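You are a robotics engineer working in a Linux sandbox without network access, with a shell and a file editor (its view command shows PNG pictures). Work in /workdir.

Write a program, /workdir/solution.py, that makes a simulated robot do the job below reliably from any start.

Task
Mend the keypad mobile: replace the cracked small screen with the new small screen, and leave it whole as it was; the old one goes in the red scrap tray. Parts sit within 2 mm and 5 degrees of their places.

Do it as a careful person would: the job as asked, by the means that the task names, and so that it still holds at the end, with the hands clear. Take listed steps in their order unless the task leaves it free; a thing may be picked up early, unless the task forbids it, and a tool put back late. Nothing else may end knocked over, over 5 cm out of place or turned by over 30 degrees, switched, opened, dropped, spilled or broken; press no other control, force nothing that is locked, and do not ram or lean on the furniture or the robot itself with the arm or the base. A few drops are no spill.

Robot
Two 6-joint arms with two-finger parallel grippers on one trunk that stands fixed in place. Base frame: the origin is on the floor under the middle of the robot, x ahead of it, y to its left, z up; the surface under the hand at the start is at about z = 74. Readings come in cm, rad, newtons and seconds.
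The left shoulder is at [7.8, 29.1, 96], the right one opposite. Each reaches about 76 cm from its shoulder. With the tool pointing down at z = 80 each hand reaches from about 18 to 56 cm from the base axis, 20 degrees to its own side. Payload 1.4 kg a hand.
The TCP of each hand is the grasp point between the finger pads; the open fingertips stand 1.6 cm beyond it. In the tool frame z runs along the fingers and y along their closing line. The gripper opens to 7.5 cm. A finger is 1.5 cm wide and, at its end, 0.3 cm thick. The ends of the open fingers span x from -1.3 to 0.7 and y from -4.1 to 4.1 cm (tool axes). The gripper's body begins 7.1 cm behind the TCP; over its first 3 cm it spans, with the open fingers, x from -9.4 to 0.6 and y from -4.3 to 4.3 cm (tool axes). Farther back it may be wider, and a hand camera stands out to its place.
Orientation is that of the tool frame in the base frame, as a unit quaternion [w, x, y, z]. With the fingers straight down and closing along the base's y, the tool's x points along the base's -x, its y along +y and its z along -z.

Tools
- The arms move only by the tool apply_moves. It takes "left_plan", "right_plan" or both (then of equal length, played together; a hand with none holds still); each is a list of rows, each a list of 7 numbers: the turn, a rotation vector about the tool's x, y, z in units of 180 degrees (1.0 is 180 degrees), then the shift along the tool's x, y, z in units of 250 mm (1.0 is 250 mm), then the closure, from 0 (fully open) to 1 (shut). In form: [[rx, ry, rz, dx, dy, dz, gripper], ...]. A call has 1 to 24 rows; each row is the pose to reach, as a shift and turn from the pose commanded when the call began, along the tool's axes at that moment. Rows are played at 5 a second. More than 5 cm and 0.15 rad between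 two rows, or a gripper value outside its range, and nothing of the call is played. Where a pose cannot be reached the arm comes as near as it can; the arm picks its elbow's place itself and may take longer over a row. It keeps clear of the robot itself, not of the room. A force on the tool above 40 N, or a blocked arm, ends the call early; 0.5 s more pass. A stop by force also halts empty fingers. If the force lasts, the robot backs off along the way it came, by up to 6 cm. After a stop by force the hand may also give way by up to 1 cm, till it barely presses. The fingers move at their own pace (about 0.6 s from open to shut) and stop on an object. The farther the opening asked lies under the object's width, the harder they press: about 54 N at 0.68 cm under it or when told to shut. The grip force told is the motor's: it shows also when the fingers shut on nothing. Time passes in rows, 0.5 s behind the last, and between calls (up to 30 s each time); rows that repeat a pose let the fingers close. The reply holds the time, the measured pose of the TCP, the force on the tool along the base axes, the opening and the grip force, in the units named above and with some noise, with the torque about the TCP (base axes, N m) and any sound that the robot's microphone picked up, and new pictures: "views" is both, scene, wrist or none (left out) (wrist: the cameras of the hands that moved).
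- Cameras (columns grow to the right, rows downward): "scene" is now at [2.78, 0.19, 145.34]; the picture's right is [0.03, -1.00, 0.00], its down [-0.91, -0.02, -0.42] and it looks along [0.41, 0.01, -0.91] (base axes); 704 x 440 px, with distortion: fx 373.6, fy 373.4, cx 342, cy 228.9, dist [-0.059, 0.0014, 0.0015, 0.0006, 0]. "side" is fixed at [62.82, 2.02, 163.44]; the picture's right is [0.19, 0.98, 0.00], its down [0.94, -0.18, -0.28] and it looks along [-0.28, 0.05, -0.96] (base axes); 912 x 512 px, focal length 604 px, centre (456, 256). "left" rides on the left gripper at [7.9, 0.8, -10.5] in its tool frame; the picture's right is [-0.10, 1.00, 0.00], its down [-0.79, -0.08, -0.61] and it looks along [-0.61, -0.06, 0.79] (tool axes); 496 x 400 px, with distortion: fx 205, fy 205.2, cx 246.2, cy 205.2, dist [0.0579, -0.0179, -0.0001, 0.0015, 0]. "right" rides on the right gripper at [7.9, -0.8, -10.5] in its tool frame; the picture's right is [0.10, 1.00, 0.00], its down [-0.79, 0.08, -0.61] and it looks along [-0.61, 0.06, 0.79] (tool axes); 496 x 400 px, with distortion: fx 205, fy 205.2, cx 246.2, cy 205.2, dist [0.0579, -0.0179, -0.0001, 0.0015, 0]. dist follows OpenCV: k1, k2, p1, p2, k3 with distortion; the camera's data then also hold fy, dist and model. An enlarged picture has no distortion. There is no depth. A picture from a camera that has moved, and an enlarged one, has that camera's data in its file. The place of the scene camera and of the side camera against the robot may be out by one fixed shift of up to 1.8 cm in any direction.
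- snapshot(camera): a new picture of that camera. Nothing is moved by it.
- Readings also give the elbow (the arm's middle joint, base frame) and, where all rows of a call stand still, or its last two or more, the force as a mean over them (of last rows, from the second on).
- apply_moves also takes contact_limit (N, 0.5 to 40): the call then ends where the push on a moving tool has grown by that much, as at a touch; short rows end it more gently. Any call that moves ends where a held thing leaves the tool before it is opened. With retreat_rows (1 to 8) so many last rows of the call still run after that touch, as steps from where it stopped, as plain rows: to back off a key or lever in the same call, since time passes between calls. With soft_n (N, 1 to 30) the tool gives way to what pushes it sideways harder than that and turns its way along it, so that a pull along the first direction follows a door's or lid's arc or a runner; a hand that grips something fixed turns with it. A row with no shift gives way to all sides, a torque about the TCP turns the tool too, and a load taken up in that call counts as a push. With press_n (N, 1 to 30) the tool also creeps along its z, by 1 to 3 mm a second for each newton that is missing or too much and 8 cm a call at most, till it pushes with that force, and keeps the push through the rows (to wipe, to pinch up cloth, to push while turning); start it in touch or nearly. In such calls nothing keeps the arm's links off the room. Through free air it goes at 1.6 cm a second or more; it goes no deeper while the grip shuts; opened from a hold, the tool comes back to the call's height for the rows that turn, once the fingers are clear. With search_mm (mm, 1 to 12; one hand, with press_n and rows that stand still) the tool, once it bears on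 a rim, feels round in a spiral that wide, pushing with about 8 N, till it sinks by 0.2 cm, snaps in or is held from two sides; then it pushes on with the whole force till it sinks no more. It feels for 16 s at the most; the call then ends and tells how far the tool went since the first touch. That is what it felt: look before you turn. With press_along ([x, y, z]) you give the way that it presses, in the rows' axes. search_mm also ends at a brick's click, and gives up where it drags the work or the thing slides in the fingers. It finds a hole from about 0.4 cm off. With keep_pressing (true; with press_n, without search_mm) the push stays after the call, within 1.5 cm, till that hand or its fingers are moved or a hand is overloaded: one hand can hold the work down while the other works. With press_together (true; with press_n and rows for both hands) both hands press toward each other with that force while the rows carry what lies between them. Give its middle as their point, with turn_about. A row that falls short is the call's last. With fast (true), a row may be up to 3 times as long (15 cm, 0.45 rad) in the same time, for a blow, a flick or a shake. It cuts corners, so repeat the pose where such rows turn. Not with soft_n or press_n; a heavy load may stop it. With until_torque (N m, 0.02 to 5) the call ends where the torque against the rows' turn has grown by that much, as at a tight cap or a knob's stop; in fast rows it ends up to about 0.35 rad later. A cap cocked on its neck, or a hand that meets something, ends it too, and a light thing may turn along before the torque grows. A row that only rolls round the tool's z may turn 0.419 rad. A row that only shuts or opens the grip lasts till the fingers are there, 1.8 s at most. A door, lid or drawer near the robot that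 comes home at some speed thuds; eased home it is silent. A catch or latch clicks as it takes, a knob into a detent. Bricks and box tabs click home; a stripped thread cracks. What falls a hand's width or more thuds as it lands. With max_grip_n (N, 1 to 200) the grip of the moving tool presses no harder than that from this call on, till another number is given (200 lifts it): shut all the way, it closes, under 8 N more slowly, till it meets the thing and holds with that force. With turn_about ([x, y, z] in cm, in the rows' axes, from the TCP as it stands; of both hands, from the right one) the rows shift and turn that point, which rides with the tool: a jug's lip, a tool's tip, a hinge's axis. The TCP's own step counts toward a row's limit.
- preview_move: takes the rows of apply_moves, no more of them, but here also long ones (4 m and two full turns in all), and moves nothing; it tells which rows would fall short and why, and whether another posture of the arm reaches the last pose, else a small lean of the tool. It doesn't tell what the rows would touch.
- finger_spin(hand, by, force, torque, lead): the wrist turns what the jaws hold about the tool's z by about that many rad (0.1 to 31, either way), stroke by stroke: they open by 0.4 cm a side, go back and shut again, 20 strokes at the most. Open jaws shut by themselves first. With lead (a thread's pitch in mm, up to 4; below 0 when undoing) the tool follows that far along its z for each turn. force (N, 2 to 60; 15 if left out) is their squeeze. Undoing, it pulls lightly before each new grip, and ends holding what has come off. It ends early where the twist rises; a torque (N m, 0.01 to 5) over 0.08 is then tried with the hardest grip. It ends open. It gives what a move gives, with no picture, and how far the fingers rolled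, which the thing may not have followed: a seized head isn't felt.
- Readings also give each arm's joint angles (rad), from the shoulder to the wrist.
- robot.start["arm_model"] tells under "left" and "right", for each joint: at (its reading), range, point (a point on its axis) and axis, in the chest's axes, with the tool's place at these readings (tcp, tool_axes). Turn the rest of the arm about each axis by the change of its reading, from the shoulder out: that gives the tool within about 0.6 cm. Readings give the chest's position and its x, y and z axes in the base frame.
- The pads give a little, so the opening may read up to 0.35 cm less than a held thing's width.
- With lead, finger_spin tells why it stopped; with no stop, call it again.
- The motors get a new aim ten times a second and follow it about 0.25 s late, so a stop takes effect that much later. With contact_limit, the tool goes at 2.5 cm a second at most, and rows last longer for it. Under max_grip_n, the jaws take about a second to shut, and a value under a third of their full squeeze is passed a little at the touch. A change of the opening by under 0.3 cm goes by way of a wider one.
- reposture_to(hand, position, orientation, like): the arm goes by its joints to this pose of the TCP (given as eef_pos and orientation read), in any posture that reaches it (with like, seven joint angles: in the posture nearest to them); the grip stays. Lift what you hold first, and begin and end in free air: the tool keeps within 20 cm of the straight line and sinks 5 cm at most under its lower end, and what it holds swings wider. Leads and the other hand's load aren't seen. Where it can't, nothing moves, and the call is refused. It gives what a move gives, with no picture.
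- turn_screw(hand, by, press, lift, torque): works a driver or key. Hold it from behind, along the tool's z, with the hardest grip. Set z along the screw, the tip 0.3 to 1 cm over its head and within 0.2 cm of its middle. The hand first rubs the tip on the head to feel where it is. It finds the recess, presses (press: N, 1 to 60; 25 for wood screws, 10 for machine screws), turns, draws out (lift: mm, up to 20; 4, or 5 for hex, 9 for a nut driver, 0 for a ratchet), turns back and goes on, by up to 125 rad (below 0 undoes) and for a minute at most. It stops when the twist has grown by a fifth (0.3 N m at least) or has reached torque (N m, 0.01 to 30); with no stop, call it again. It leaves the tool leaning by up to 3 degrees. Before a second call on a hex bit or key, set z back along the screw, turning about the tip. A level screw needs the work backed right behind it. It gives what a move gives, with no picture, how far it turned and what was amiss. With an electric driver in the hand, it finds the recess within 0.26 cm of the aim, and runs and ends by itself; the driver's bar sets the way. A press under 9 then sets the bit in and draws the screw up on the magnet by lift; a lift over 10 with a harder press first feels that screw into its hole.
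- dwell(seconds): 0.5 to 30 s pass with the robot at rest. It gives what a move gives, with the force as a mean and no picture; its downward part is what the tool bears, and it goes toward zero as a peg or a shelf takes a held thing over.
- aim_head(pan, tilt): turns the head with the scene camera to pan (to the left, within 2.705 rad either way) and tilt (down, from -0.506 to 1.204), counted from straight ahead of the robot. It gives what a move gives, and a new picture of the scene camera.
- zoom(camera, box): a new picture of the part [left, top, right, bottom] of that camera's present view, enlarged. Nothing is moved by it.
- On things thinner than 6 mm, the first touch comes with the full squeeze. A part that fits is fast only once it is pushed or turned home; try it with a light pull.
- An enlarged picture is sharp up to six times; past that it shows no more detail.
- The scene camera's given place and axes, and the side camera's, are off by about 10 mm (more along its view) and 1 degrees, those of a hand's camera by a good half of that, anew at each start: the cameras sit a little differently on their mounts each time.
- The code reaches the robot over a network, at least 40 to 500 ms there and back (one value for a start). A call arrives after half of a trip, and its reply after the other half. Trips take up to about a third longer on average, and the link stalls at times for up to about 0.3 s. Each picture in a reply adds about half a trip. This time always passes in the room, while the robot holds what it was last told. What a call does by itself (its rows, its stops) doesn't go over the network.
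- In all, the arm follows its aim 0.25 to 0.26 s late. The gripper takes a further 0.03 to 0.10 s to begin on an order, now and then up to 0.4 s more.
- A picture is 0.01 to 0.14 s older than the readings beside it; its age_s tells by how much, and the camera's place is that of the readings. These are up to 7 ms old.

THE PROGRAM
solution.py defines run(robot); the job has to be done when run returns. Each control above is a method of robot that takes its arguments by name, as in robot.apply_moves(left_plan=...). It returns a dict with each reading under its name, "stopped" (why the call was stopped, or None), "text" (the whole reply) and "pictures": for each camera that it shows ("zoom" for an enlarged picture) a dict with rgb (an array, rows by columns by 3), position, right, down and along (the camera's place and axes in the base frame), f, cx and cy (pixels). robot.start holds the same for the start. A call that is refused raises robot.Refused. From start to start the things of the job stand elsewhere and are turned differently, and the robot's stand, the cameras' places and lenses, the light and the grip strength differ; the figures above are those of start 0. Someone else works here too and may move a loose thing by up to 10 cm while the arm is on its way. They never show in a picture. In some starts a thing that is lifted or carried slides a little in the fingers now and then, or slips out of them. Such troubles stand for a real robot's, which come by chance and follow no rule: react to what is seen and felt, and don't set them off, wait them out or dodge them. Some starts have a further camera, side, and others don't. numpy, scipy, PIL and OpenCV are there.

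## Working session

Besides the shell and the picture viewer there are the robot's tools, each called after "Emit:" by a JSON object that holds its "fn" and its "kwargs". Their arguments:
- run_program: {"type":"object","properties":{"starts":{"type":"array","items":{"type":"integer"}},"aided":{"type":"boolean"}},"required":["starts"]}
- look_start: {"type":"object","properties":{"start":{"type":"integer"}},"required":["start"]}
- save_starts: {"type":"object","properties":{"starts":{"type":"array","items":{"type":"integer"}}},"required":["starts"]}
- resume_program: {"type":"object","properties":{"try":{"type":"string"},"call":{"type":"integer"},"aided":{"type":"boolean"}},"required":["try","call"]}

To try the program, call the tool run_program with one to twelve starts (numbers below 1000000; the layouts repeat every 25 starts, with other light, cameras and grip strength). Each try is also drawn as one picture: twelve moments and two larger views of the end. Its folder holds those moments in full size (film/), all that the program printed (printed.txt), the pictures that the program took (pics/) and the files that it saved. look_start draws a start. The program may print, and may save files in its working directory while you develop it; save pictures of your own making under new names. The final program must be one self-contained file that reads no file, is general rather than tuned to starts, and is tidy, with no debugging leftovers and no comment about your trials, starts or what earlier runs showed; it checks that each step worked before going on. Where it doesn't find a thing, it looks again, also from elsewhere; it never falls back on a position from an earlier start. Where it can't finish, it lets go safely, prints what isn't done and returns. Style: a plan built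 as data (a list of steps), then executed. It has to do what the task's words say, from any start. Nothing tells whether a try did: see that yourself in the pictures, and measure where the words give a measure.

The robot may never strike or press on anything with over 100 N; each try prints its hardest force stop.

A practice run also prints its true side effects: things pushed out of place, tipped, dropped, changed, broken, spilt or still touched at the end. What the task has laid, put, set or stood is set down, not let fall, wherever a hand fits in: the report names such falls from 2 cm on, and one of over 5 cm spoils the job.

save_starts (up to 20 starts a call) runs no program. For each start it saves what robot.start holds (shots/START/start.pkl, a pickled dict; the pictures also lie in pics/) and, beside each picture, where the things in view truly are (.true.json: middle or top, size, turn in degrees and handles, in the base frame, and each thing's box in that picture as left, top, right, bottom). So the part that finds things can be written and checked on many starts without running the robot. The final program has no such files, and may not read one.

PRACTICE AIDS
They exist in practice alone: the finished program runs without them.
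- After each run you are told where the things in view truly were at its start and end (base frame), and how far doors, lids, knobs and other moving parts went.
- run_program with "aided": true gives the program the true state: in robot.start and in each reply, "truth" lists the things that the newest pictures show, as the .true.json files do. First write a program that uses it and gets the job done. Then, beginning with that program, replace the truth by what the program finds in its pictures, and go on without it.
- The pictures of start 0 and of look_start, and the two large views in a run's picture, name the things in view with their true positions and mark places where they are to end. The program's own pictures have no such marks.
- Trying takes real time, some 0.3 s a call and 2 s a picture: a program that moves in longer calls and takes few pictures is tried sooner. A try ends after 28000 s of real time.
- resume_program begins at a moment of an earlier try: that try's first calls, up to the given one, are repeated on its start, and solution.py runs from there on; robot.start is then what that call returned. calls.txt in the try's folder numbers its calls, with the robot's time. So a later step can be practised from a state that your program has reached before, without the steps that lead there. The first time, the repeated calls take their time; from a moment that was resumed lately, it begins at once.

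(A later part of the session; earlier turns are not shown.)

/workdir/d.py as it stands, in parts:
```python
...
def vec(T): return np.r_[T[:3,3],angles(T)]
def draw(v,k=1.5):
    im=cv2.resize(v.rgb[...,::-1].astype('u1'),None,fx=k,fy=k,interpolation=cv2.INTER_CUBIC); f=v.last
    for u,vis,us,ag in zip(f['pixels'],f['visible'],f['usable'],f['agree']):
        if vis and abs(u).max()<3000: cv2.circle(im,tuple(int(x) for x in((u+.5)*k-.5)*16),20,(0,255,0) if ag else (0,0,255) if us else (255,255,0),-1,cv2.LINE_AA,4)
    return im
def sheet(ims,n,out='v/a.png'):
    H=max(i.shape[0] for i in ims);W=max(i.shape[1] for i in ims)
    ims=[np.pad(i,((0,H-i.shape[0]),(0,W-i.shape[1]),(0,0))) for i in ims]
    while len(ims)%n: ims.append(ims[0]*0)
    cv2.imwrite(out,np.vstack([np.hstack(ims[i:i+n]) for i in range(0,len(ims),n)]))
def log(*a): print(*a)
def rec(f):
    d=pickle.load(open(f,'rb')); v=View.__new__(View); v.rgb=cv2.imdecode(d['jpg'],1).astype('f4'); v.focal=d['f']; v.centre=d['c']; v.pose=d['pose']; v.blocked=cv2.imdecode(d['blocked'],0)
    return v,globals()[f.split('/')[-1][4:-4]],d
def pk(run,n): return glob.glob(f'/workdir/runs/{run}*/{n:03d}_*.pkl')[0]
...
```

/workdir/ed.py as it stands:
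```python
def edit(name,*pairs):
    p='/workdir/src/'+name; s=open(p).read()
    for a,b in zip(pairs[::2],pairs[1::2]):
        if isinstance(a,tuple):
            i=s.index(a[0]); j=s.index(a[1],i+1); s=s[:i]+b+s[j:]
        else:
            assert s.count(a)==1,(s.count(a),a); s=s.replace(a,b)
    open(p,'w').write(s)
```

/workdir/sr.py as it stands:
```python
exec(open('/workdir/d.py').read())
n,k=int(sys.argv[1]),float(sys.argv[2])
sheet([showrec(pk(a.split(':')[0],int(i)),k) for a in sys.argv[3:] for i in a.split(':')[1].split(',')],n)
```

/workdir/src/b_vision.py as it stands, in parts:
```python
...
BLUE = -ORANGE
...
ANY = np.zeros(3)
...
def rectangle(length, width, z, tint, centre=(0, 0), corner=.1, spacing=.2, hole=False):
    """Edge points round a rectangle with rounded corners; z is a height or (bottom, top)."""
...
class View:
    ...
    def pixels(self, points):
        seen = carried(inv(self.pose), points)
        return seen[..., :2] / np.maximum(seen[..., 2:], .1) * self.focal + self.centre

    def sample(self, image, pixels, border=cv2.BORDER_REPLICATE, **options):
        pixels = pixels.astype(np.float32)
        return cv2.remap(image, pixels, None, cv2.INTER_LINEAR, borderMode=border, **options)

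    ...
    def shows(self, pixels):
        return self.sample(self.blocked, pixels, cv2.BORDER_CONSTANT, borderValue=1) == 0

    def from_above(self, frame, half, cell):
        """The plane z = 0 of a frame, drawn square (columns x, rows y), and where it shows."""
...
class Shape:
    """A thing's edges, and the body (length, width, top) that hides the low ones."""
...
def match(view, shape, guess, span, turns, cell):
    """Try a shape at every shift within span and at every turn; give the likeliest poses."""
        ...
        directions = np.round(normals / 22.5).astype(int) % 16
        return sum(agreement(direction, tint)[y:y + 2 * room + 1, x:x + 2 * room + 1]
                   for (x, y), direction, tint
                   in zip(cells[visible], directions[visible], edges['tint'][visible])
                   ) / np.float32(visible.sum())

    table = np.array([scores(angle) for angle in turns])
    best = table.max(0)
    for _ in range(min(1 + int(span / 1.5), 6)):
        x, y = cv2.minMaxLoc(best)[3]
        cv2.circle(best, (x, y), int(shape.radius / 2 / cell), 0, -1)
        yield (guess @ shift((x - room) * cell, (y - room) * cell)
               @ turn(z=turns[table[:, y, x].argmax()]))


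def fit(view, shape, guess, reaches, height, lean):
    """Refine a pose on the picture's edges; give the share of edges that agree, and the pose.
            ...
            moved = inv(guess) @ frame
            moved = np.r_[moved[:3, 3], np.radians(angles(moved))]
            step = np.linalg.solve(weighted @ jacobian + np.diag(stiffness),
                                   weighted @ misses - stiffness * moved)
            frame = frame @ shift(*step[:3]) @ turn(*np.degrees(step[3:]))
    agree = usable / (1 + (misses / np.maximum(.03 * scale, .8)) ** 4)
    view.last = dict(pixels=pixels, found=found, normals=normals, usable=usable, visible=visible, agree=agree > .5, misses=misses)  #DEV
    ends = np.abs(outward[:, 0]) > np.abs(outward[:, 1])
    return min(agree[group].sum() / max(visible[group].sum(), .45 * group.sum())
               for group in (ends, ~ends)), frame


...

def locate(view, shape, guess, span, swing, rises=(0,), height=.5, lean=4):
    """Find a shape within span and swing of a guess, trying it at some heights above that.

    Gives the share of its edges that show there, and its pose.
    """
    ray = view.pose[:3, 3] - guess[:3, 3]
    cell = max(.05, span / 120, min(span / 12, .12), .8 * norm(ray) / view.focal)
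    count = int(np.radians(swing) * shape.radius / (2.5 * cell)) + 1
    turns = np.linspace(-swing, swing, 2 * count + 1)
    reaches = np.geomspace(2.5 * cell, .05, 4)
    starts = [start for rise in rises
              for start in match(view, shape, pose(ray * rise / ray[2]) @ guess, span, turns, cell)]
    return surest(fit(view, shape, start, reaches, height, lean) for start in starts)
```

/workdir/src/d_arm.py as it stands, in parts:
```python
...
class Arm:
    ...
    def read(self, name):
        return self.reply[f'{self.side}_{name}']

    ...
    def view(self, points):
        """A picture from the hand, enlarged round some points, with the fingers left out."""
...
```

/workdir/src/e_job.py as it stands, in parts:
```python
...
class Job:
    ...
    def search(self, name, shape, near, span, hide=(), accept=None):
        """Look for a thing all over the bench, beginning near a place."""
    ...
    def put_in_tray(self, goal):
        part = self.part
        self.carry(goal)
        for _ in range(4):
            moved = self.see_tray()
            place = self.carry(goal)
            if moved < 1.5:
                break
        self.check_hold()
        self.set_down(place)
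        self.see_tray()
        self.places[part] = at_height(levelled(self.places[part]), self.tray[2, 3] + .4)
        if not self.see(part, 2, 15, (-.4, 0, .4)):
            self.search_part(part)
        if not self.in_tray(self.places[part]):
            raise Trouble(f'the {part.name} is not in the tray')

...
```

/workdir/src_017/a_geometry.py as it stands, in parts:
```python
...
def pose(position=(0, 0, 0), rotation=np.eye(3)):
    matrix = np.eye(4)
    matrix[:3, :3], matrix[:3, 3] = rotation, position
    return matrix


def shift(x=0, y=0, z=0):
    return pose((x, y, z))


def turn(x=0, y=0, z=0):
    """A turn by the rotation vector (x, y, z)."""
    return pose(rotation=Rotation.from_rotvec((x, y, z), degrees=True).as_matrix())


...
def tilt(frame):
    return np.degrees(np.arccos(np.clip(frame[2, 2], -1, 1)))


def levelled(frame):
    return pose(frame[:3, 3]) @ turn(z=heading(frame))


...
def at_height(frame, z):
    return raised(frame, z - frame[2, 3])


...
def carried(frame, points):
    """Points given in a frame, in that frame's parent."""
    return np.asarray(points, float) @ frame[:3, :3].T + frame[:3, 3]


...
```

View /workdir/v/a.png

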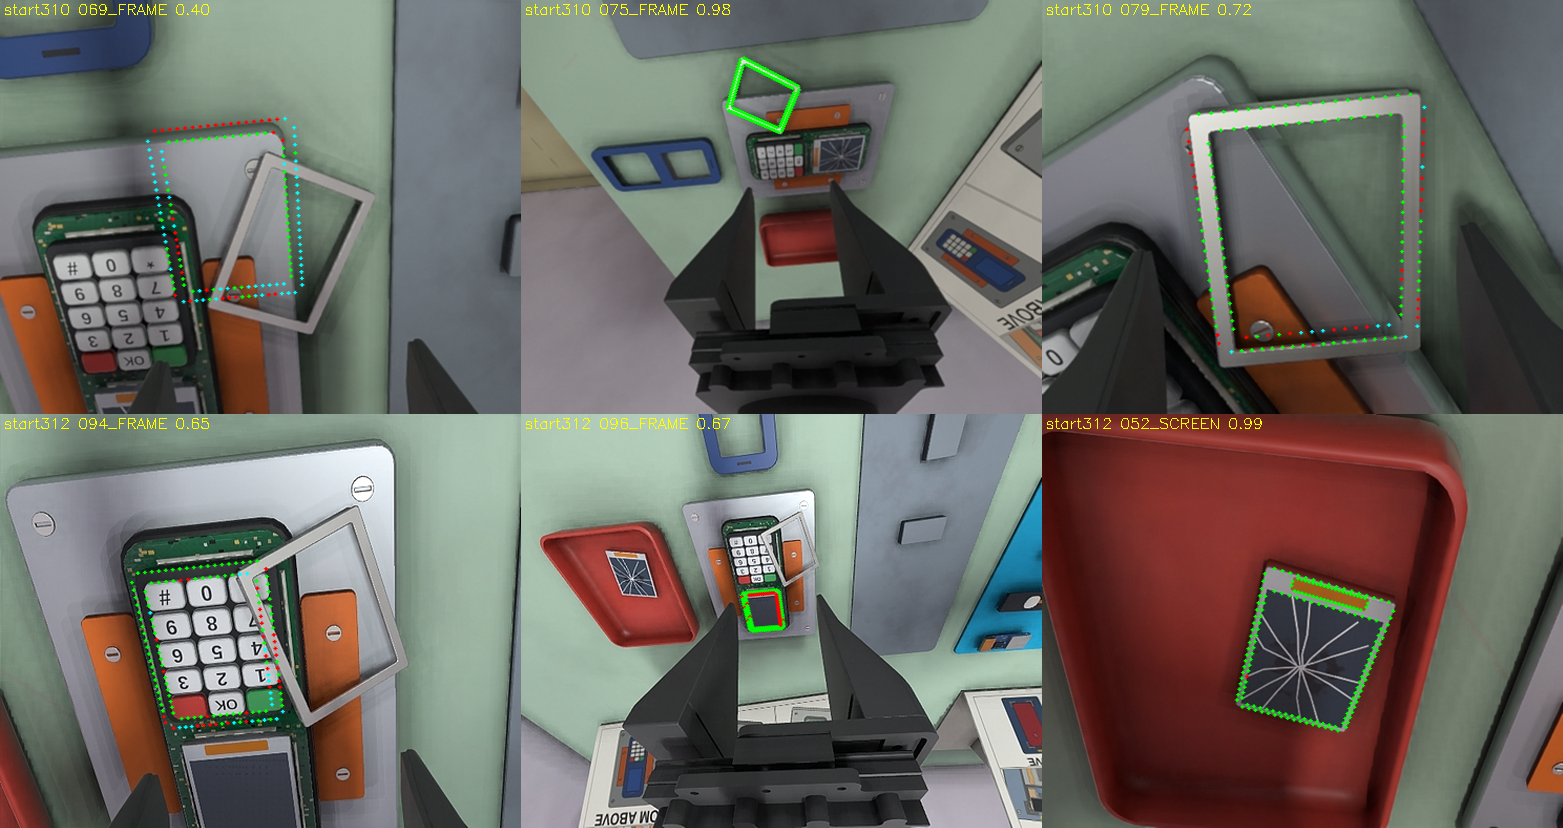

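```bash
cd /workdir; cat > t.py <<'EOF'
exec(open('/workdir/ed.py').read())
edit('b_vision.py',
'''    for _ in range(min(1 + int(span / 1.5), 6)):
        x, y = cv2.minMaxLoc(best)[3]
        cv2.circle(best, (x, y), int(shape.radius / 2 / cell), 0, -1)
''','''    for _ in range(4):
        x, y = cv2.minMaxLoc(best)[3]
        cv2.circle(best, (x, y), max(room // 8, 3), 0, -1)
''',
'''max(visible[group].sum(), .45 * group.sum())''','''max(visible[group].sum(), min(.45 * group.sum(), 35))''',
('def locate(view','    ray = '),
'''def locate(view, shape, guess, span, swing, rises=(0,), height=.5, lean=4, slants=((0, 0),)):
    """Find a shape within span and swing of a guess, trying it at some heights above that
    and at some slants. Gives the share of its edges that show there, and its pose."""
''',
'''    starts = [start for rise in rises
              for start in match(view, shape, pose(ray * rise / ray[2]) @ guess, span, turns, cell)]
''','''    guesses = [pose(ray * rise / ray[2]) @ guess @ turn(*slant)
               for rise, slant in product(rises, slants)]
    starts = [start for guess in guesses for start in match(view, shape, guess, span, turns, cell)]
''')
EOF
python3 t.py; cat > t.py <<'EOF'
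exec(open('/workdir/d.py').read())
for r,n in [('019_start309',70),('019_start309',85),('019_start309',95),('019_start311',127),('019_start311',145),('019_start310',79)]:
    v,sh,d=rec(pk(r,n)); t=time.time(); q=locate(v,sh,d['guess'],*d['a'],**d['k']); print(n,d['a'],round(d['r'][0],2),vec(d['r'][1])[:3],'->',round(q[0],2),vec(q[1]),round(time.time()-t,1))
ring=lambda a,n,o=0:[(a*np.cos((i+o)*2*np.pi/n),a*np.sin((i+o)*2*np.pi/n)) for i in range(n)]
ims=[]
for r,n in [('019_start310',68),('019_start310',70),('019_start310',72),('019_start310',76),('019_start312',93),('019_start312',95)]:
    v,sh,d=rec(pk(r,n)); g=at_height(levelled(d['guess']),74)
    for sl,rs,h,l in (([(0,0)],(.3,1.3,2.3),1,15),([(0,0)]+ring(18,6),(.8,2),1,10)):
        t=time.time(); q=locate(v,sh,g,5,180,rs,h,l,sl); print(n,len(sl),round(q[0],2),vec(q[1]),round(tilt(q[1])),round(time.time()-t,1))
    fit(v,sh,q[1],(.05,),.01,.01); ims.append(draw(v,1))
sheet(ims,3)
EOF
python3 t.py
```

```text
70 (1, 5, (-0.15, 0, 0.15)) 0.68 [50.109 16.85  73.659] -> 0.97 [50.325 17.068 73.658  0.862 -0.982 45.212] 0.5
85 (1, 5, (-0.15, 0, 0.15)) 0.68 [49.676 16.162 73.642] -> 0.94 [49.891 16.377 73.644  1.01  -0.906 44.798] 0.5
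95 (1, 5, (-0.15, 0, 0.15)) 0.63 [50.288 16.914 73.624] -> 0.95 [50.502 17.129 73.629  0.958 -1.256 44.992] 0.5
127 (1.8, 2, (0,), 1.5, 6) 0.44 [48.069  6.303 73.932] -> 0.76 [48.069  6.303 73.932  0.279 -0.103 44.51 ] 0.5
145 (1.8, 2, (0,), 1.5, 6) 0.38 [47.89   6.132 73.948] -> 0.71 [47.89   6.132 73.948  0.202 -0.106 44.598] 0.5
79 (1, 5, (-0.15, 0, 0.15)) 0.72 [43.119  6.082 74.969] -> 0.72 [ 43.119   6.082  74.969 -13.649  -1.542  15.565] 0.6
68 1 0.71 [43.11   5.981 75.371 -3.869 -3.365 18.339] 5 1.3
68 7 0.89 [  43.208    6.202   74.979   14.347  -19.789 -162.055] 17 6.4
70 1 0.82 [46.32   2.464 76.97  -4.654  1.64  43.896] 5 1.4
70 7 0.98 [  43.233    6.199   74.871   15.183  -19.376 -162.273] 17 6.4
72 1 0.82 [ 43.279   6.111  75.126  -8.706 -10.349  16.884] 13 1.5
72 7 0.85 [ 43.203   6.164  75.457 -18.188   4.417  13.547] 19 6.4
76 1 0.96 [  43.358    6.186   74.922   14.587  -19.174 -161.948] 17 1.4
76 7 0.96 [ 43.362   6.186  74.913 -13.27  -10.278  16.348] 17 6.7
93 1 0.73 [  39.918    1.962   75.071    5.548  -21.274 -117.124] 18 1.5
93 7 0.88 [  39.877    1.946   75.658   14.814  -25.085 -116.953] 24 6.4
95 1 0.68 [  46.217    3.66    74.98     1.897   -0.536 -136.463] 2 1.2
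95 7 0.77 [  39.931    1.939   75.01     6.362  -22.756 -117.986] 20 5.5
```

View /workdir/v/a.png

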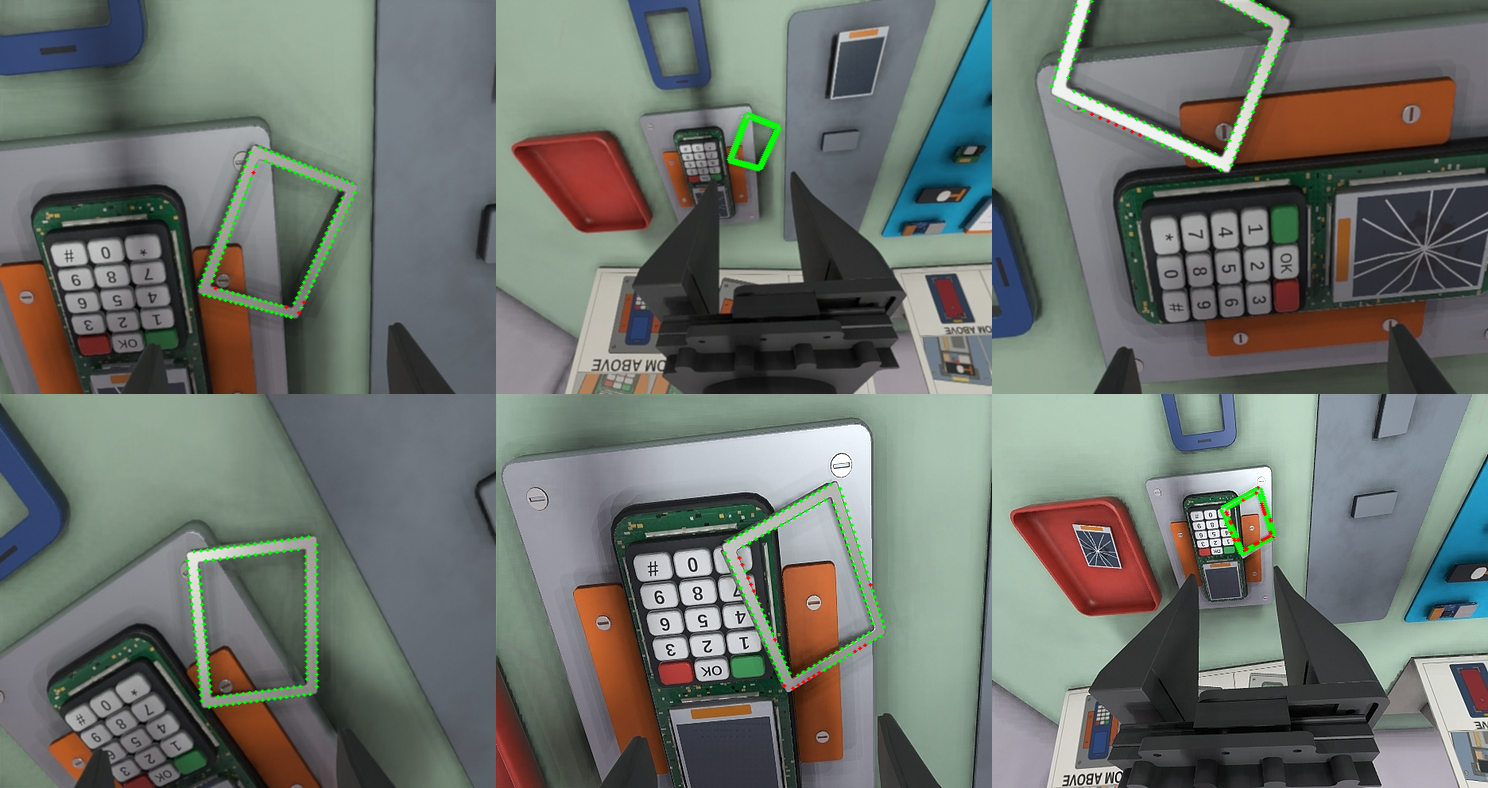

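```bash
cd /workdir; grep "cover 0.[67]\|seated 0.[67]" runs/019*/log.txt | cut -c6-80; grep -h cracks runs/01[79]*/log.txt | awk '{printf "%s ", $NF}'; cat > t.py <<'EOF'
exec(open('/workdir/d.py').read())
BAR=np.c_[rectangle(4.45,3.44,.4,ANY)['xy'],np.full(len(rectangle(4.45,3.44,.4,ANY)),.4)]
def st(v,T):
    px=v.pixels(carried(T,BAR))[None]; c=v.sample(v.rgb,px)[v.shows(px)]
    if len(c)<5: return 0,0,0
    med=np.median(v.rgb.max(2)); sat=np.ptp(c,axis=1)/(c.max(1)+1); lum=c.max(1)/med
    return np.percentile(sat,75),np.percentile(lum,25),((sat<.35)&(lum>.5)).mean()
T=[];F=[]
for f in sorted(glob.glob('runs/01[79]*/*_FRAME.pkl')):
    v,sh,d=rec(f); q=d['r'][0]
    if q>.84: T.append((q,*st(v,d['r'][1])))
    elif q>.55 and d['a'][0]>2: F.append((f[5:21],round(q,2),d['r'][1][:3,3].round(1),np.round(st(v,d['r'][1]),2)))
T=np.array(T); print('\n',len(T),np.percentile(T,[0,2,10,50,90,98,100],axis=0))
for x in F[:32]: print(*x)
EOF
python3 t.py
```

```text
019_start305/log.txt:#13 there front cover 0.69
019_start305/log.txt:#15 there front cover 0.73
019_start305/log.txt:#17 there front cover 0.7
019_start305/log.txt:#22 #23 #24 #25 held front cover 0.79 [-0. -0.01 -0.01
019_start305/log.txt:#103 see front cover 0.78 [-0.14 0.01 0.03 -0.02 0.06 
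019_start305/log.txt:#116 seated 0.72 [ 0.01 -0. 0.01 -0.14 -0.1 0.07]
0.0 0.0 0.0 0.0 0.0 0.0 0.0 0.0 0.0 0.0 0.0 0.0 0.0 0.0 0.0 0.0 0.0 0.0 
 166 [[0.84  0.015 0.547 0.824]
 [0.847 0.017 0.629 0.896]
 [0.865 0.031 0.72  1.   ]
 [0.945 0.066 0.901 1.   ]
 [0.975 0.159 1.056 1.   ]
 [0.986 0.171 1.267 1.   ]
 [0.994 0.178 1.741 1.   ]]
017_start114/033 0.83 [43.2  0.5 76. ] [0.08 1.05 1.  ]
017_start208/049 0.63 [41.5 -2.3 75.4] [0.11 0.36 0.35]
017_start208/068 0.6 [51.5 32.9 74.6] [0.17 0.78 1.  ]
017_start208/075 0.8 [33.9 14.4 73.8] [0.06 0.74 0.86]
017_start208/078 0.7 [41.4 -1.8 75.1] [0.11 0.36 0.39]
017_start208/080 0.57 [43.1  6.1 73.9] [0.05 0.72 0.93]
017_start215/094 0.6 [32.2 -4.6 73.2] [0.16 0.23 0.69]
017_start215/100 0.68 [45.5  9.8 75. ] [0.4  0.72 0.72]
017_start215/113 0.66 [ 41.7 -10.8  74.9] [0.17 0.79 1.  ]
019_start301/080 0.74 [53.5 22.3 73.9] [0.05 0.95 1.  ]
019_start310/070 0.76 [48.4  3.6 73.8] [0.1  0.54 0.72]
019_start310/072 0.59 [50.7  5.7 74.8] [0.27 0.35 0.26]
019_start310/076 0.71 [43.3  6.2 74.6] [0.04 1.24 0.92]
019_start312/095 0.63 [46.8  4.1 74.4] [0.09 0.77 0.86]
019_start312/097 0.6 [43.5  0.1 74. ] [0.21 0.33 0.43]
019_start312/101 0.6 [48.7 -8.2 75. ] [0.62 1.17 0.  ]
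019_start312/117 0.61 [42.3 -0.5 74. ] [0.22 0.2  0.35]
019_start312/119 0.59 [40.1  1.6 75. ] [0.02 1.25 0.92]
019_start312/123 0.71 [43.5  1.4 73.9] [0.21 0.35 0.5 ]
019_start312/125 0.74 [39.9  1.9 75.4] [0.04 0.83 0.82]
019_start312/136 0.68 [43.8  1.5 74. ] [0.19 0.3  0.34]
019_start312/138 0.6 [46.4  3.6 75.2] [0.1  0.72 0.89]
019_start312/159 0.62 [41.7 -1.  75.2] [0.21 0.1  0.24]
019_start312/161 0.64 [40.1  1.5 75.2] [0.02 1.38 1.  ]
019_start312/165 0.65 [44.2  1.7 74.4] [0.45 0.33 0.32]
019_start312/167 0.74 [39.7  2.  75.4] [0.02 1.07 0.81]
```

```bash
cd /workdir; python3 sr.py 3 1.0 019_start305:15,103,116
```

```text
(no output)
```

View /workdir/v/a.png

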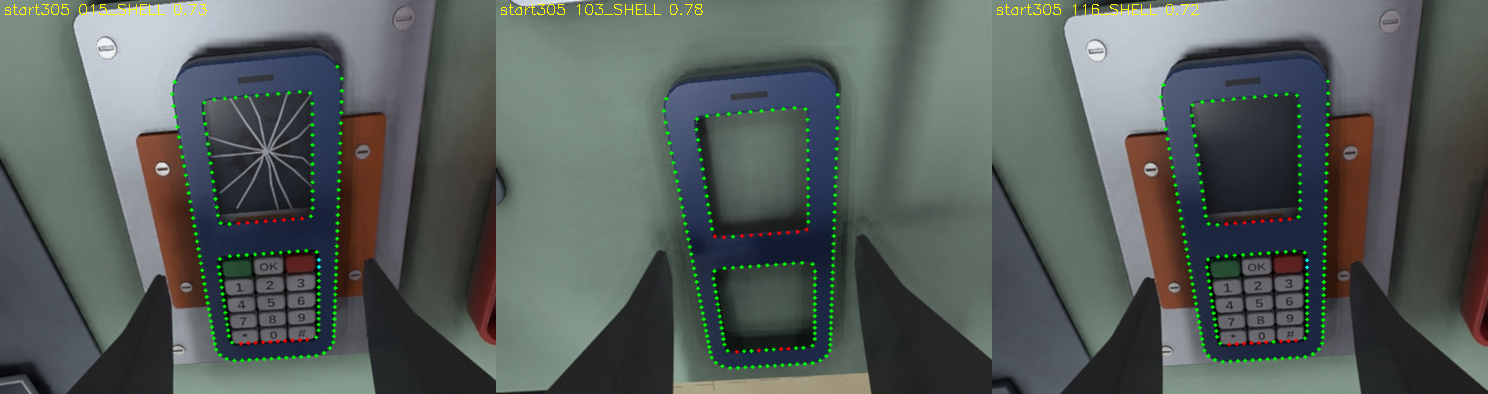

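```bash
cd /workdir; cat > t.py <<'EOF'
exec(open('/workdir/d.py').read())
R=[rec(f) for f in sorted(glob.glob('runs/01[79]*/*_SHELL.pkl')+glob.glob('runs/020*/*_SHELL.pkl'))]
R=[r for r in R if r[2]['r'][0]>.6 and r[2]['a'][0]<1.1]
fl=np.array([ (inv(d['r'][1])@v.pose)[0,3]>0 for v,s,d in R]); R=[r for i,(r,f) in enumerate(zip(R,fl)) if f or i%4==0]
fl=np.array([ (inv(d['r'][1])@v.pose)[0,3]>0 for v,s,d in R]); print(len(R),fl.sum())
for a,b in ((.84,.9),(.84,.82),(.84,.76),(.78,.76),(.72,.76),(.78,.7),(np.nan,np.nan)):
    sh=Shape(np.concatenate([rectangle(11.2, 4.803, (np.nan, .883), BLUE, corner=.865, spacing=.3),
    rectangle(4.181, 3.582, (a, .9), BLUE, (-2.614, 0), .3, .3, hole=True),
    rectangle(3.945, 3.133, (b,.9), BLUE, (2.694, 0), .2, .3, hole=True)]))
    q=np.array([fit(v,sh,d['r'][1],(.1,.07,.05),.3,3)[0] for v,s,d in R]); print(a,b,np.percentile(q[fl],[0,10,50]),np.percentile(q[~fl],[0,10,50]))
EOF
python3 t.py
```

```text
69 27
0.84 0.9 [0.646 0.683 0.756] [0.87  0.916 0.947]
0.84 0.82 [0.741 0.783 0.883] [0.731 0.777 0.844]
0.84 0.76 [0.607 0.714 0.869] [0.712 0.745 0.808]
0.78 0.76 [0.719 0.753 0.822] [0.656 0.677 0.742]
0.72 0.76 [0.638 0.674 0.754] [0.613 0.628 0.651]
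0.78 0.7 [0.618 0.641 0.763] [0.655 0.674 0.733]
nan nan [0.855 0.867 0.949] [0.854 0.939 0.986]
```

```bash
cd /workdir; sed -i 's/^for a,b in .*/for a,b,L,c in ((.84,.82,4.0,2.72),(.84,.8,4.03,2.735),(.8,.8,4.03,2.735),(.84,np.nan,3.945,2.694),(np.nan,.8,4.03,2.735),(np.nan,np.nan,4.03,2.735)):/; s/rectangle(3.945, 3.133, (b,.9), BLUE, (2.694, 0)/rectangle(L, 3.133, (b,.9), BLUE, (c, 0)/; s/print(a,b,/print(a,b,L,/' t.py; python3 t.py
```

```text
69 27
0.84 0.82 4.0 [0.579 0.632 0.751] [0.794 0.88  0.95 ]
0.84 0.8 4.03 [0.508 0.625 0.748] [0.772 0.901 0.942]
0.8 0.8 4.03 [0.6   0.617 0.689] [0.811 0.85  0.918]
0.84 nan 3.945 [0.717 0.746 0.874] [0.869 0.901 0.967]
nan 0.8 4.03 [0.593 0.683 0.749] [0.771 0.862 0.969]
nan nan 4.03 [0.678 0.686 0.709] [0.856 0.939 0.986]
```

```bash
cd /workdir; cat > t.py <<'EOF'
exec(open('/workdir/d.py').read())
import re
def val(view, place):
    image, shown = view.from_above(place @ shift(.2, 0, .45), 33, .04)
    grey = image.mean(2)
    lines = cv2.morphologyEx(grey, cv2.MORPH_TOPHAT, np.ones((7, 7))) > 8 + .15 * grey
    return (lines & shown).mean()*100, view.focal/norm((view.pose-place)[:3,3]), shown.mean()
D={'new':[],'cracked':[]}
for f in sorted(glob.glob('runs/01[579]*/log.txt')):
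    for l in open(f):
        m=re.search(r'#(\d+) +(?:see|search|there) (new|cracked) screen (?:True |False )?([\d.]+)',l)
        if m and float(m[3])>.8:
            try: v,sh,d=rec(f[:-7]+'%03d_SCREEN.pkl'%int(m[1]))
            except Exception: continue
            D[m[2]].append(val(v,d['r'][1]))
for k,a in D.items():
    a=np.array(a); print(k,len(a))
    for lo,hi in ((0,12),(12,20),(20,33),(33,50),(50,200)):
        b=a[(a[:,1]>=lo)&(a[:,1]<hi)]
        if len(b): print('  ',lo,hi,len(b),np.percentile(b[:,0],[0,10,50,90,100]),b[:,2].min())
EOF
python3 t.py
```

```text
new 106
   12 20 22 [0. 0. 0. 0. 0.] 1.0
   20 33 44 [0.    0.    0.    1.254 2.695] 0.9979950991312097
   50 200 40 [0.    0.    0.    0.047 0.245] 1.0
cracked 61
   12 20 7 [27.935 31.196 35.264 38.182 41.591] 1.0
   20 33 26 [23.301 25.061 31.198 35.264 36.244] 1.0
   33 50 22 [20.717 21.227 23.825 26.258 30.675] 1.0
   50 200 6 [19.113 19.793 22.455 23.836 24.081] 1.0
```

```bash
cd /workdir && wc -l src/*.py && cat src/a_geometry.py src/b_vision.py
```

```text
   85 src/a_geometry.py
  237 src/b_vision.py
   56 src/c_things.py
  293 src/d_arm.py
  575 src/e_job.py
 1246 total
"""Replace the cracked screen of a keypad mobile.

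The cover and the clip are taken off and laid on the bench, the cracked screen goes
into the red tray, the new one into its seat, and clip and cover are clicked back on.
Things are found by laying their outlines over the pictures: roughly with the head's
camera, then to a few tenths of a millimetre with the camera of the working hand.

Lengths are in cm, angles in degrees (joints in rad), and poses are 4 x 4 matrices.
A thing's own frame has its origin under its middle, z up and x along its length,
from the keypad's end of the mobile to the screen's.
"""
from dataclasses import dataclass
from itertools import cycle, product

import cv2
import numpy as np
from numpy.linalg import inv, norm
from scipy.optimize import least_squares
from scipy.spatial.transform import Rotation


class Trouble(Exception):
    """Something did not go as it should."""


# ---------------------------------------------------------------- poses

def pose(position=(0, 0, 0), rotation=np.eye(3)):
    matrix = np.eye(4)
    matrix[:3, :3], matrix[:3, 3] = rotation, position
    return matrix


def shift(x=0, y=0, z=0):
    return pose((x, y, z))


def turn(x=0, y=0, z=0):
    """A turn by the rotation vector (x, y, z)."""
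    return pose(rotation=Rotation.from_rotvec((x, y, z), degrees=True).as_matrix())


def angles(frame):
    return Rotation.from_matrix(frame[:3, :3]).as_rotvec(degrees=True)


def heading(frame):
    return np.degrees(np.arctan2(frame[1, 0], frame[0, 0]))


def tilt(frame):
    return np.degrees(np.arccos(np.clip(frame[2, 2], -1, 1)))


def levelled(frame):
    return pose(frame[:3, 3]) @ turn(z=heading(frame))


def raised(frame, by):
    return shift(z=by) @ frame


def at_height(frame, z):
    return raised(frame, z - frame[2, 3])


def apart(one, other):
    """The distance between two poses, seen from above."""
    return norm((one - other)[:2, 3])


def between(start, end, share):
    position = start[:3, 3] + share * (end[:3, 3] - start[:3, 3])
    return pose(position, start[:3, :3]) @ turn(*share * angles(inv(start) @ end))


def carried(frame, points):
    """Points given in a frame, in that frame's parent."""
    return np.asarray(points, float) @ frame[:3, :3].T + frame[:3, 3]


def box(length, width, low, high):
    return np.array(list(product((-length / 2, length / 2), (-width / 2, width / 2), (low, high))))


# ---------------------------------------------------------------- outlines in pictures

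# How the colour inside an edge differs from that outside it, as weights of R, G and B.
LIGHT = np.array([1, 1, 1]) / 3
ORANGE = np.array([1., 0, -1])
BLUE = -ORANGE
GREY = np.array([.5, -1, .5])
RED = np.array([1., -1, 0])
ANY = np.zeros(3)

# A point on an edge, its outward normal, and the bottom and top of the wall below it.
# A wall that blurs the edge where it shows has the bottom nan.
EDGE = np.dtype([('xy', float, 2), ('normal', float, 2), ('z', float, 2), ('tint', float, 3)])


def rectangle(length, width, z, tint, centre=(0, 0), corner=.1, spacing=.2, hole=False):
    """Edge points round a rectangle with rounded corners; z is a height or (bottom, top)."""
    half = np.array([length, width]) / 2 - corner
    points = []
    for axis, sign in product((0, 1), (1, -1)):
        normal, along = sign * np.eye(2)[axis], np.eye(2)[1 - axis]
        count = round(2 * half[1 - axis] / spacing)
        points += [(half * (normal + along * ((2 * i + 1) / count - 1)), normal)
                   for i in range(count)]
    count = 4 * int(1.6 * corner / spacing)
    for i in range(count):
        angle = (i + .5) / count * 2 * np.pi
        normal = np.array([np.cos(angle), np.sin(angle)])
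        points.append((half * np.sign(normal), normal))
    return np.array([(centre + xy + corner * normal, -normal if hole else normal,
                      np.broadcast_to(z, 2), tint) for xy, normal in points], EDGE)


class View:
    """A picture without distortion, and where its camera was."""

    def __init__(self, picture):
        self.rgb = picture['rgb'].astype(np.float32)
        self.focal, self.centre = picture['f'], np.array([picture['cx'], picture['cy']])
        axes = np.array([picture['right'], picture['down'], picture['along']]).T
        self.pose = pose(picture['position'], Rotation.from_matrix(axes).as_matrix())
        self.blocked = np.zeros(self.rgb.shape[:2], np.uint8)

    @property
    def size(self):
        return np.array(self.rgb.shape[1::-1])

    def pixels(self, points):
        seen = carried(inv(self.pose), points)
        return seen[..., :2] / np.maximum(seen[..., 2:], .1) * self.focal + self.centre

    def sample(self, image, pixels, border=cv2.BORDER_REPLICATE, **options):
        pixels = pixels.astype(np.float32)
        return cv2.remap(image, pixels, None, cv2.INTER_LINEAR, borderMode=border, **options)

    def block(self, corners):
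        """Leave out of account whatever lies behind a convex body."""
        hull = cv2.convexHull(self.pixels(corners).clip(-9999, 9999).astype(np.int32))
        cv2.fillConvexPoly(self.blocked, hull, 1)
        cv2.polylines(self.blocked, [hull], True, 1, 5)

    def shows(self, pixels):
        return self.sample(self.blocked, pixels, cv2.BORDER_CONSTANT, borderValue=1) == 0

    def from_above(self, frame, half, cell):
        """The plane z = 0 of a frame, drawn square (columns x, rows y), and where it shows."""
        steps = np.arange(-half, half + 1) * cell
        grid = np.stack(np.broadcast_arrays(steps[None], steps[:, None], 0.), -1)
        pixels = self.pixels(carried(frame, grid))
        coarseness = cell * self.focal / norm(frame[:3, 3] - self.pose[:3, 3])
        smooth = cv2.GaussianBlur(self.rgb, (0, 0), max(.35 * coarseness, .3))
        return self.sample(smooth, pixels), self.shows(pixels)

    def edge_normals(self, points, tangents, outward):
        """Edge points in pixels, with the picture's outward normals and its pixels per cm."""
        pixels = self.pixels(points)
        normals = (self.pixels(points + .01 * tangents) - pixels)[:, ::-1] * (1, -1)
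        normals /= norm(normals, axis=1, keepdims=True)
        scale = ((self.pixels(points + .01 * outward) - pixels) * normals).sum(1) * 100
        return pixels, normals * np.sign(scale)[:, None], np.abs(scale)

    def nearest_edges(self, pixels, normals, tints, reach):
        """Where, within reach along each normal, the colour steps, and by how much."""
        limit = np.ceil(reach.max()) + 2
        steps = np.arange(-limit, limit + .1, .5)
        lines = pixels[:, None] + normals[:, None] * steps[:, None]
        aside = (normals[:, ::-1] * (1, -1))[:, None]
        colour = sum(self.sample(self.rgb, lines + k * aside) for k in (-1, 0, 1)) / 3
        fall = (colour[:, :-4] + colour[:, 1:-3] - colour[:, 3:-1] - colour[:, 4:]) / 2
        fall = np.where(tints.any(1)[:, None], (fall * tints[:, None]).sum(2),
                        norm(fall, axis=2) / 1.7)
        steps, before, here, after = steps[3:-3], fall[:, :-2], fall[:, 1:-1], fall[:, 2:]
        away = steps / reach[:, None]
        peaks = (here >= before) & (here > after) & (np.abs(away) <= 1)
        best = np.arange(len(pixels)), (peaks * here * np.exp(-away ** 2 / 2)).argmax(1)
        bend = np.minimum(before[best] - 2 * here[best] + after[best], -1e-6)
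        offset = steps[best[1]] + peaks[best] * (before[best] - after[best]) / bend / 4
        return pixels + normals * offset[:, None], peaks[best] * here[best]


@dataclass(eq=False)
class Shape:
    """A thing's edges, and the body (length, width, top) that hides the low ones."""
    edges: np.ndarray
    body: tuple = None

    @property
    def radius(self):
        return norm(self.edges['xy'], axis=1).max()

    def surroundings(self, frame, margin):
        """Corners of the room that the thing takes up, with a margin round it."""
        length, width = 2 * (np.abs(self.edges['xy']).max(0) + margin)
        return carried(frame, box(length, width, 0, self.edges['z'][:, 1].max()))

    def silhouette(self, eye):
        """The edge points as they show from a place in the thing's frame, and which do."""
        edges = self.edges
        wall_shows = ((eye[:2] - edges['xy']) * edges['normal']).sum(1) > 0
        heights = np.where(wall_shows, *edges['z'].T)
        points, visible = np.c_[edges['xy'], np.nan_to_num(heights)], ~np.isnan(heights)
        if self.body:
            length, width, top = self.body
            for z in np.linspace(top - 1.2, top, 5):
                share = (z - points[:, 2:]) / (eye[2] - points[:, 2:])
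                crossing = np.abs(points + share * (eye - points))[:, :2]
                inside = (crossing < (length / 2, width / 2)).all(1)
                visible &= ~(inside & (share[:, 0] > 0) & (points[:, 2] < top - .5))
        return points, visible


def match(view, shape, guess, span, turns, cell):
    """Try a shape at every shift within span and at every turn; give the likeliest poses."""
    edges = shape.edges
    level = np.median(edges['z'][:, 1])
    room, radius = int(span / cell), int((shape.radius + 2) / cell)
    image, shown = view.from_above(guess @ shift(z=level), room + radius, cell)
    image = cv2.GaussianBlur(image, (0, 0), .7)
    slope = np.stack([cv2.Sobel(image, -1, 1, 0), cv2.Sobel(image, -1, 0, 1)], -1) / 8
    eye = (inv(guess) @ view.pose)[:3, 3]
    maps = {}

    def agreement(direction, tint):
        """How well each place agrees with an edge of one of 16 directions."""
        if (direction, *tint) not in maps:
            cos, sin = np.cos(direction * np.pi / 8), np.sin(direction * np.pi / 8)
            across, along = slope @ np.float32([cos, sin]), slope @ np.float32([-sin, cos])
            if tint.any():
                across, along = -across @ np.float32(tint), along @ np.float32(tint)
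            else:
                across, along = norm(across, axis=2) / 1.7, norm(along, axis=2) / 1.7
            value = np.maximum(across - np.abs(along) / 2, 0) / (np.hypot(across, along) + 2)
            value = .6 * cv2.dilate(value, np.ones((3, 3))) + .4 * value
            maps[direction, *tint] = np.where(shown, value, np.float32(.35))
        return maps[direction, *tint]

    def scores(angle):
        spin = turn(z=angle)
        points, visible = shape.silhouette(carried(spin.T, eye))
        points = carried(spin, points)
        points += (eye - points) * (level - points[:, 2:]) / (eye[2] - points[:, 2:])
        cells = (np.round(points[:, :2] / cell).astype(int) + radius).clip(0, 2 * radius)
        normals = np.degrees(np.arctan2(*edges['normal'].T[::-1])) + angle
        directions = np.round(normals / 22.5).astype(int) % 16
        return sum(agreement(direction, tint)[y:y + 2 * room + 1, x:x + 2 * room + 1]
                   for (x, y), direction, tint
                   in zip(cells[visible], directions[visible], edges['tint'][visible])
                   ) / np.float32(visible.sum())

    table = np.array([scores(angle) for angle in turns])
    best = table.max(0)
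    for _ in range(4):
        x, y = cv2.minMaxLoc(best)[3]
        cv2.circle(best, (x, y), max(room // 8, 3), 0, -1)
        yield (guess @ shift((x - room) * cell, (y - room) * cell)
               @ turn(z=turns[table[:, y, x].argmax()]))


def fit(view, shape, guess, reaches, height, lean):
    """Refine a pose on the picture's edges; give the share of edges that agree, and the pose.

    height and lean say how far the guess may be out in those respects.
    """
    edges, frame = shape.edges, guess
    outward = np.c_[edges['normal'], np.zeros(len(edges))]
    stiffness = 1 / np.r_[1, 1, height, np.radians([lean, lean, 10])] ** 2
    for reach in reaches:
        points, visible = shape.silhouette((inv(frame) @ view.pose)[:3, 3])
        pixels, normals, scale = view.edge_normals(
            carried(frame, points), np.cross(outward, (0, 0, 1)) @ frame[:3, :3].T,
            outward @ frame[:3, :3].T)
        visible &= view.shows(pixels[None])[0]
        found, contrast = view.nearest_edges(pixels, normals, edges['tint'],
                                             (reach * scale).clip(2, 40))
        usable = visible & (contrast > 4)
        if usable.sum() < 15:
            return 0., frame
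        for _ in range(5):
            local = inv(view.pose) @ frame
            seen = carried(local, points)
            misses = ((found - view.pixels(carried(frame, points))) * normals).sum(1)
            push = np.c_[normals, -(normals * seen[:, :2]).sum(1) / seen[:, 2]]
            push = push * view.focal / seen[:, 2:] @ local[:3, :3]
            jacobian = np.c_[push, np.cross(points, push)]
            spread = max(2.2 * np.median(np.abs(misses[usable])), .5)
            weights = usable * np.minimum(contrast / 30, 1) / (1 + (misses / spread) ** 2) ** 2
            weighted = jacobian.T * weights / (2 * spread) ** 2
            moved = inv(guess) @ frame
            moved = np.r_[moved[:3, 3], np.radians(angles(moved))]
            step = np.linalg.solve(weighted @ jacobian + np.diag(stiffness),
                                   weighted @ misses - stiffness * moved)
            frame = frame @ shift(*step[:3]) @ turn(*np.degrees(step[3:]))
    agree = usable / (1 + (misses / np.maximum(.03 * scale, .8)) ** 4)
    view.last = dict(pixels=pixels, found=found, normals=normals, usable=usable, visible=visible, agree=agree > .5, misses=misses)  #DEV
    ends = np.abs(outward[:, 0]) > np.abs(outward[:, 1])
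    return min(agree[group].sum() / max(visible[group].sum(), min(.45 * group.sum(), 35))
               for group in (ends, ~ends)), frame


def surest(results):
    return max(results, key=lambda result: result[0])


def locate(view, shape, guess, span, swing, rises=(0,), height=.5, lean=4, slants=((0, 0),)):
    """Find a shape within span and swing of a guess, trying it at some heights above that
    and at some slants. Gives the share of its edges that show there, and its pose."""
    ray = view.pose[:3, 3] - guess[:3, 3]
    cell = max(.05, span / 120, min(span / 12, .12), .8 * norm(ray) / view.focal)
    count = int(np.radians(swing) * shape.radius / (2.5 * cell)) + 1
    turns = np.linspace(-swing, swing, 2 * count + 1)
    reaches = np.geomspace(2.5 * cell, .05, 4)
    guesses = [pose(ray * rise / ray[2]) @ guess @ turn(*slant)
               for rise, slant in product(rises, slants)]
    starts = [start for guess in guesses for start in match(view, shape, guess, span, turns, cell)]
    return surest(fit(view, shape, start, reaches, height, lean) for start in starts)
```

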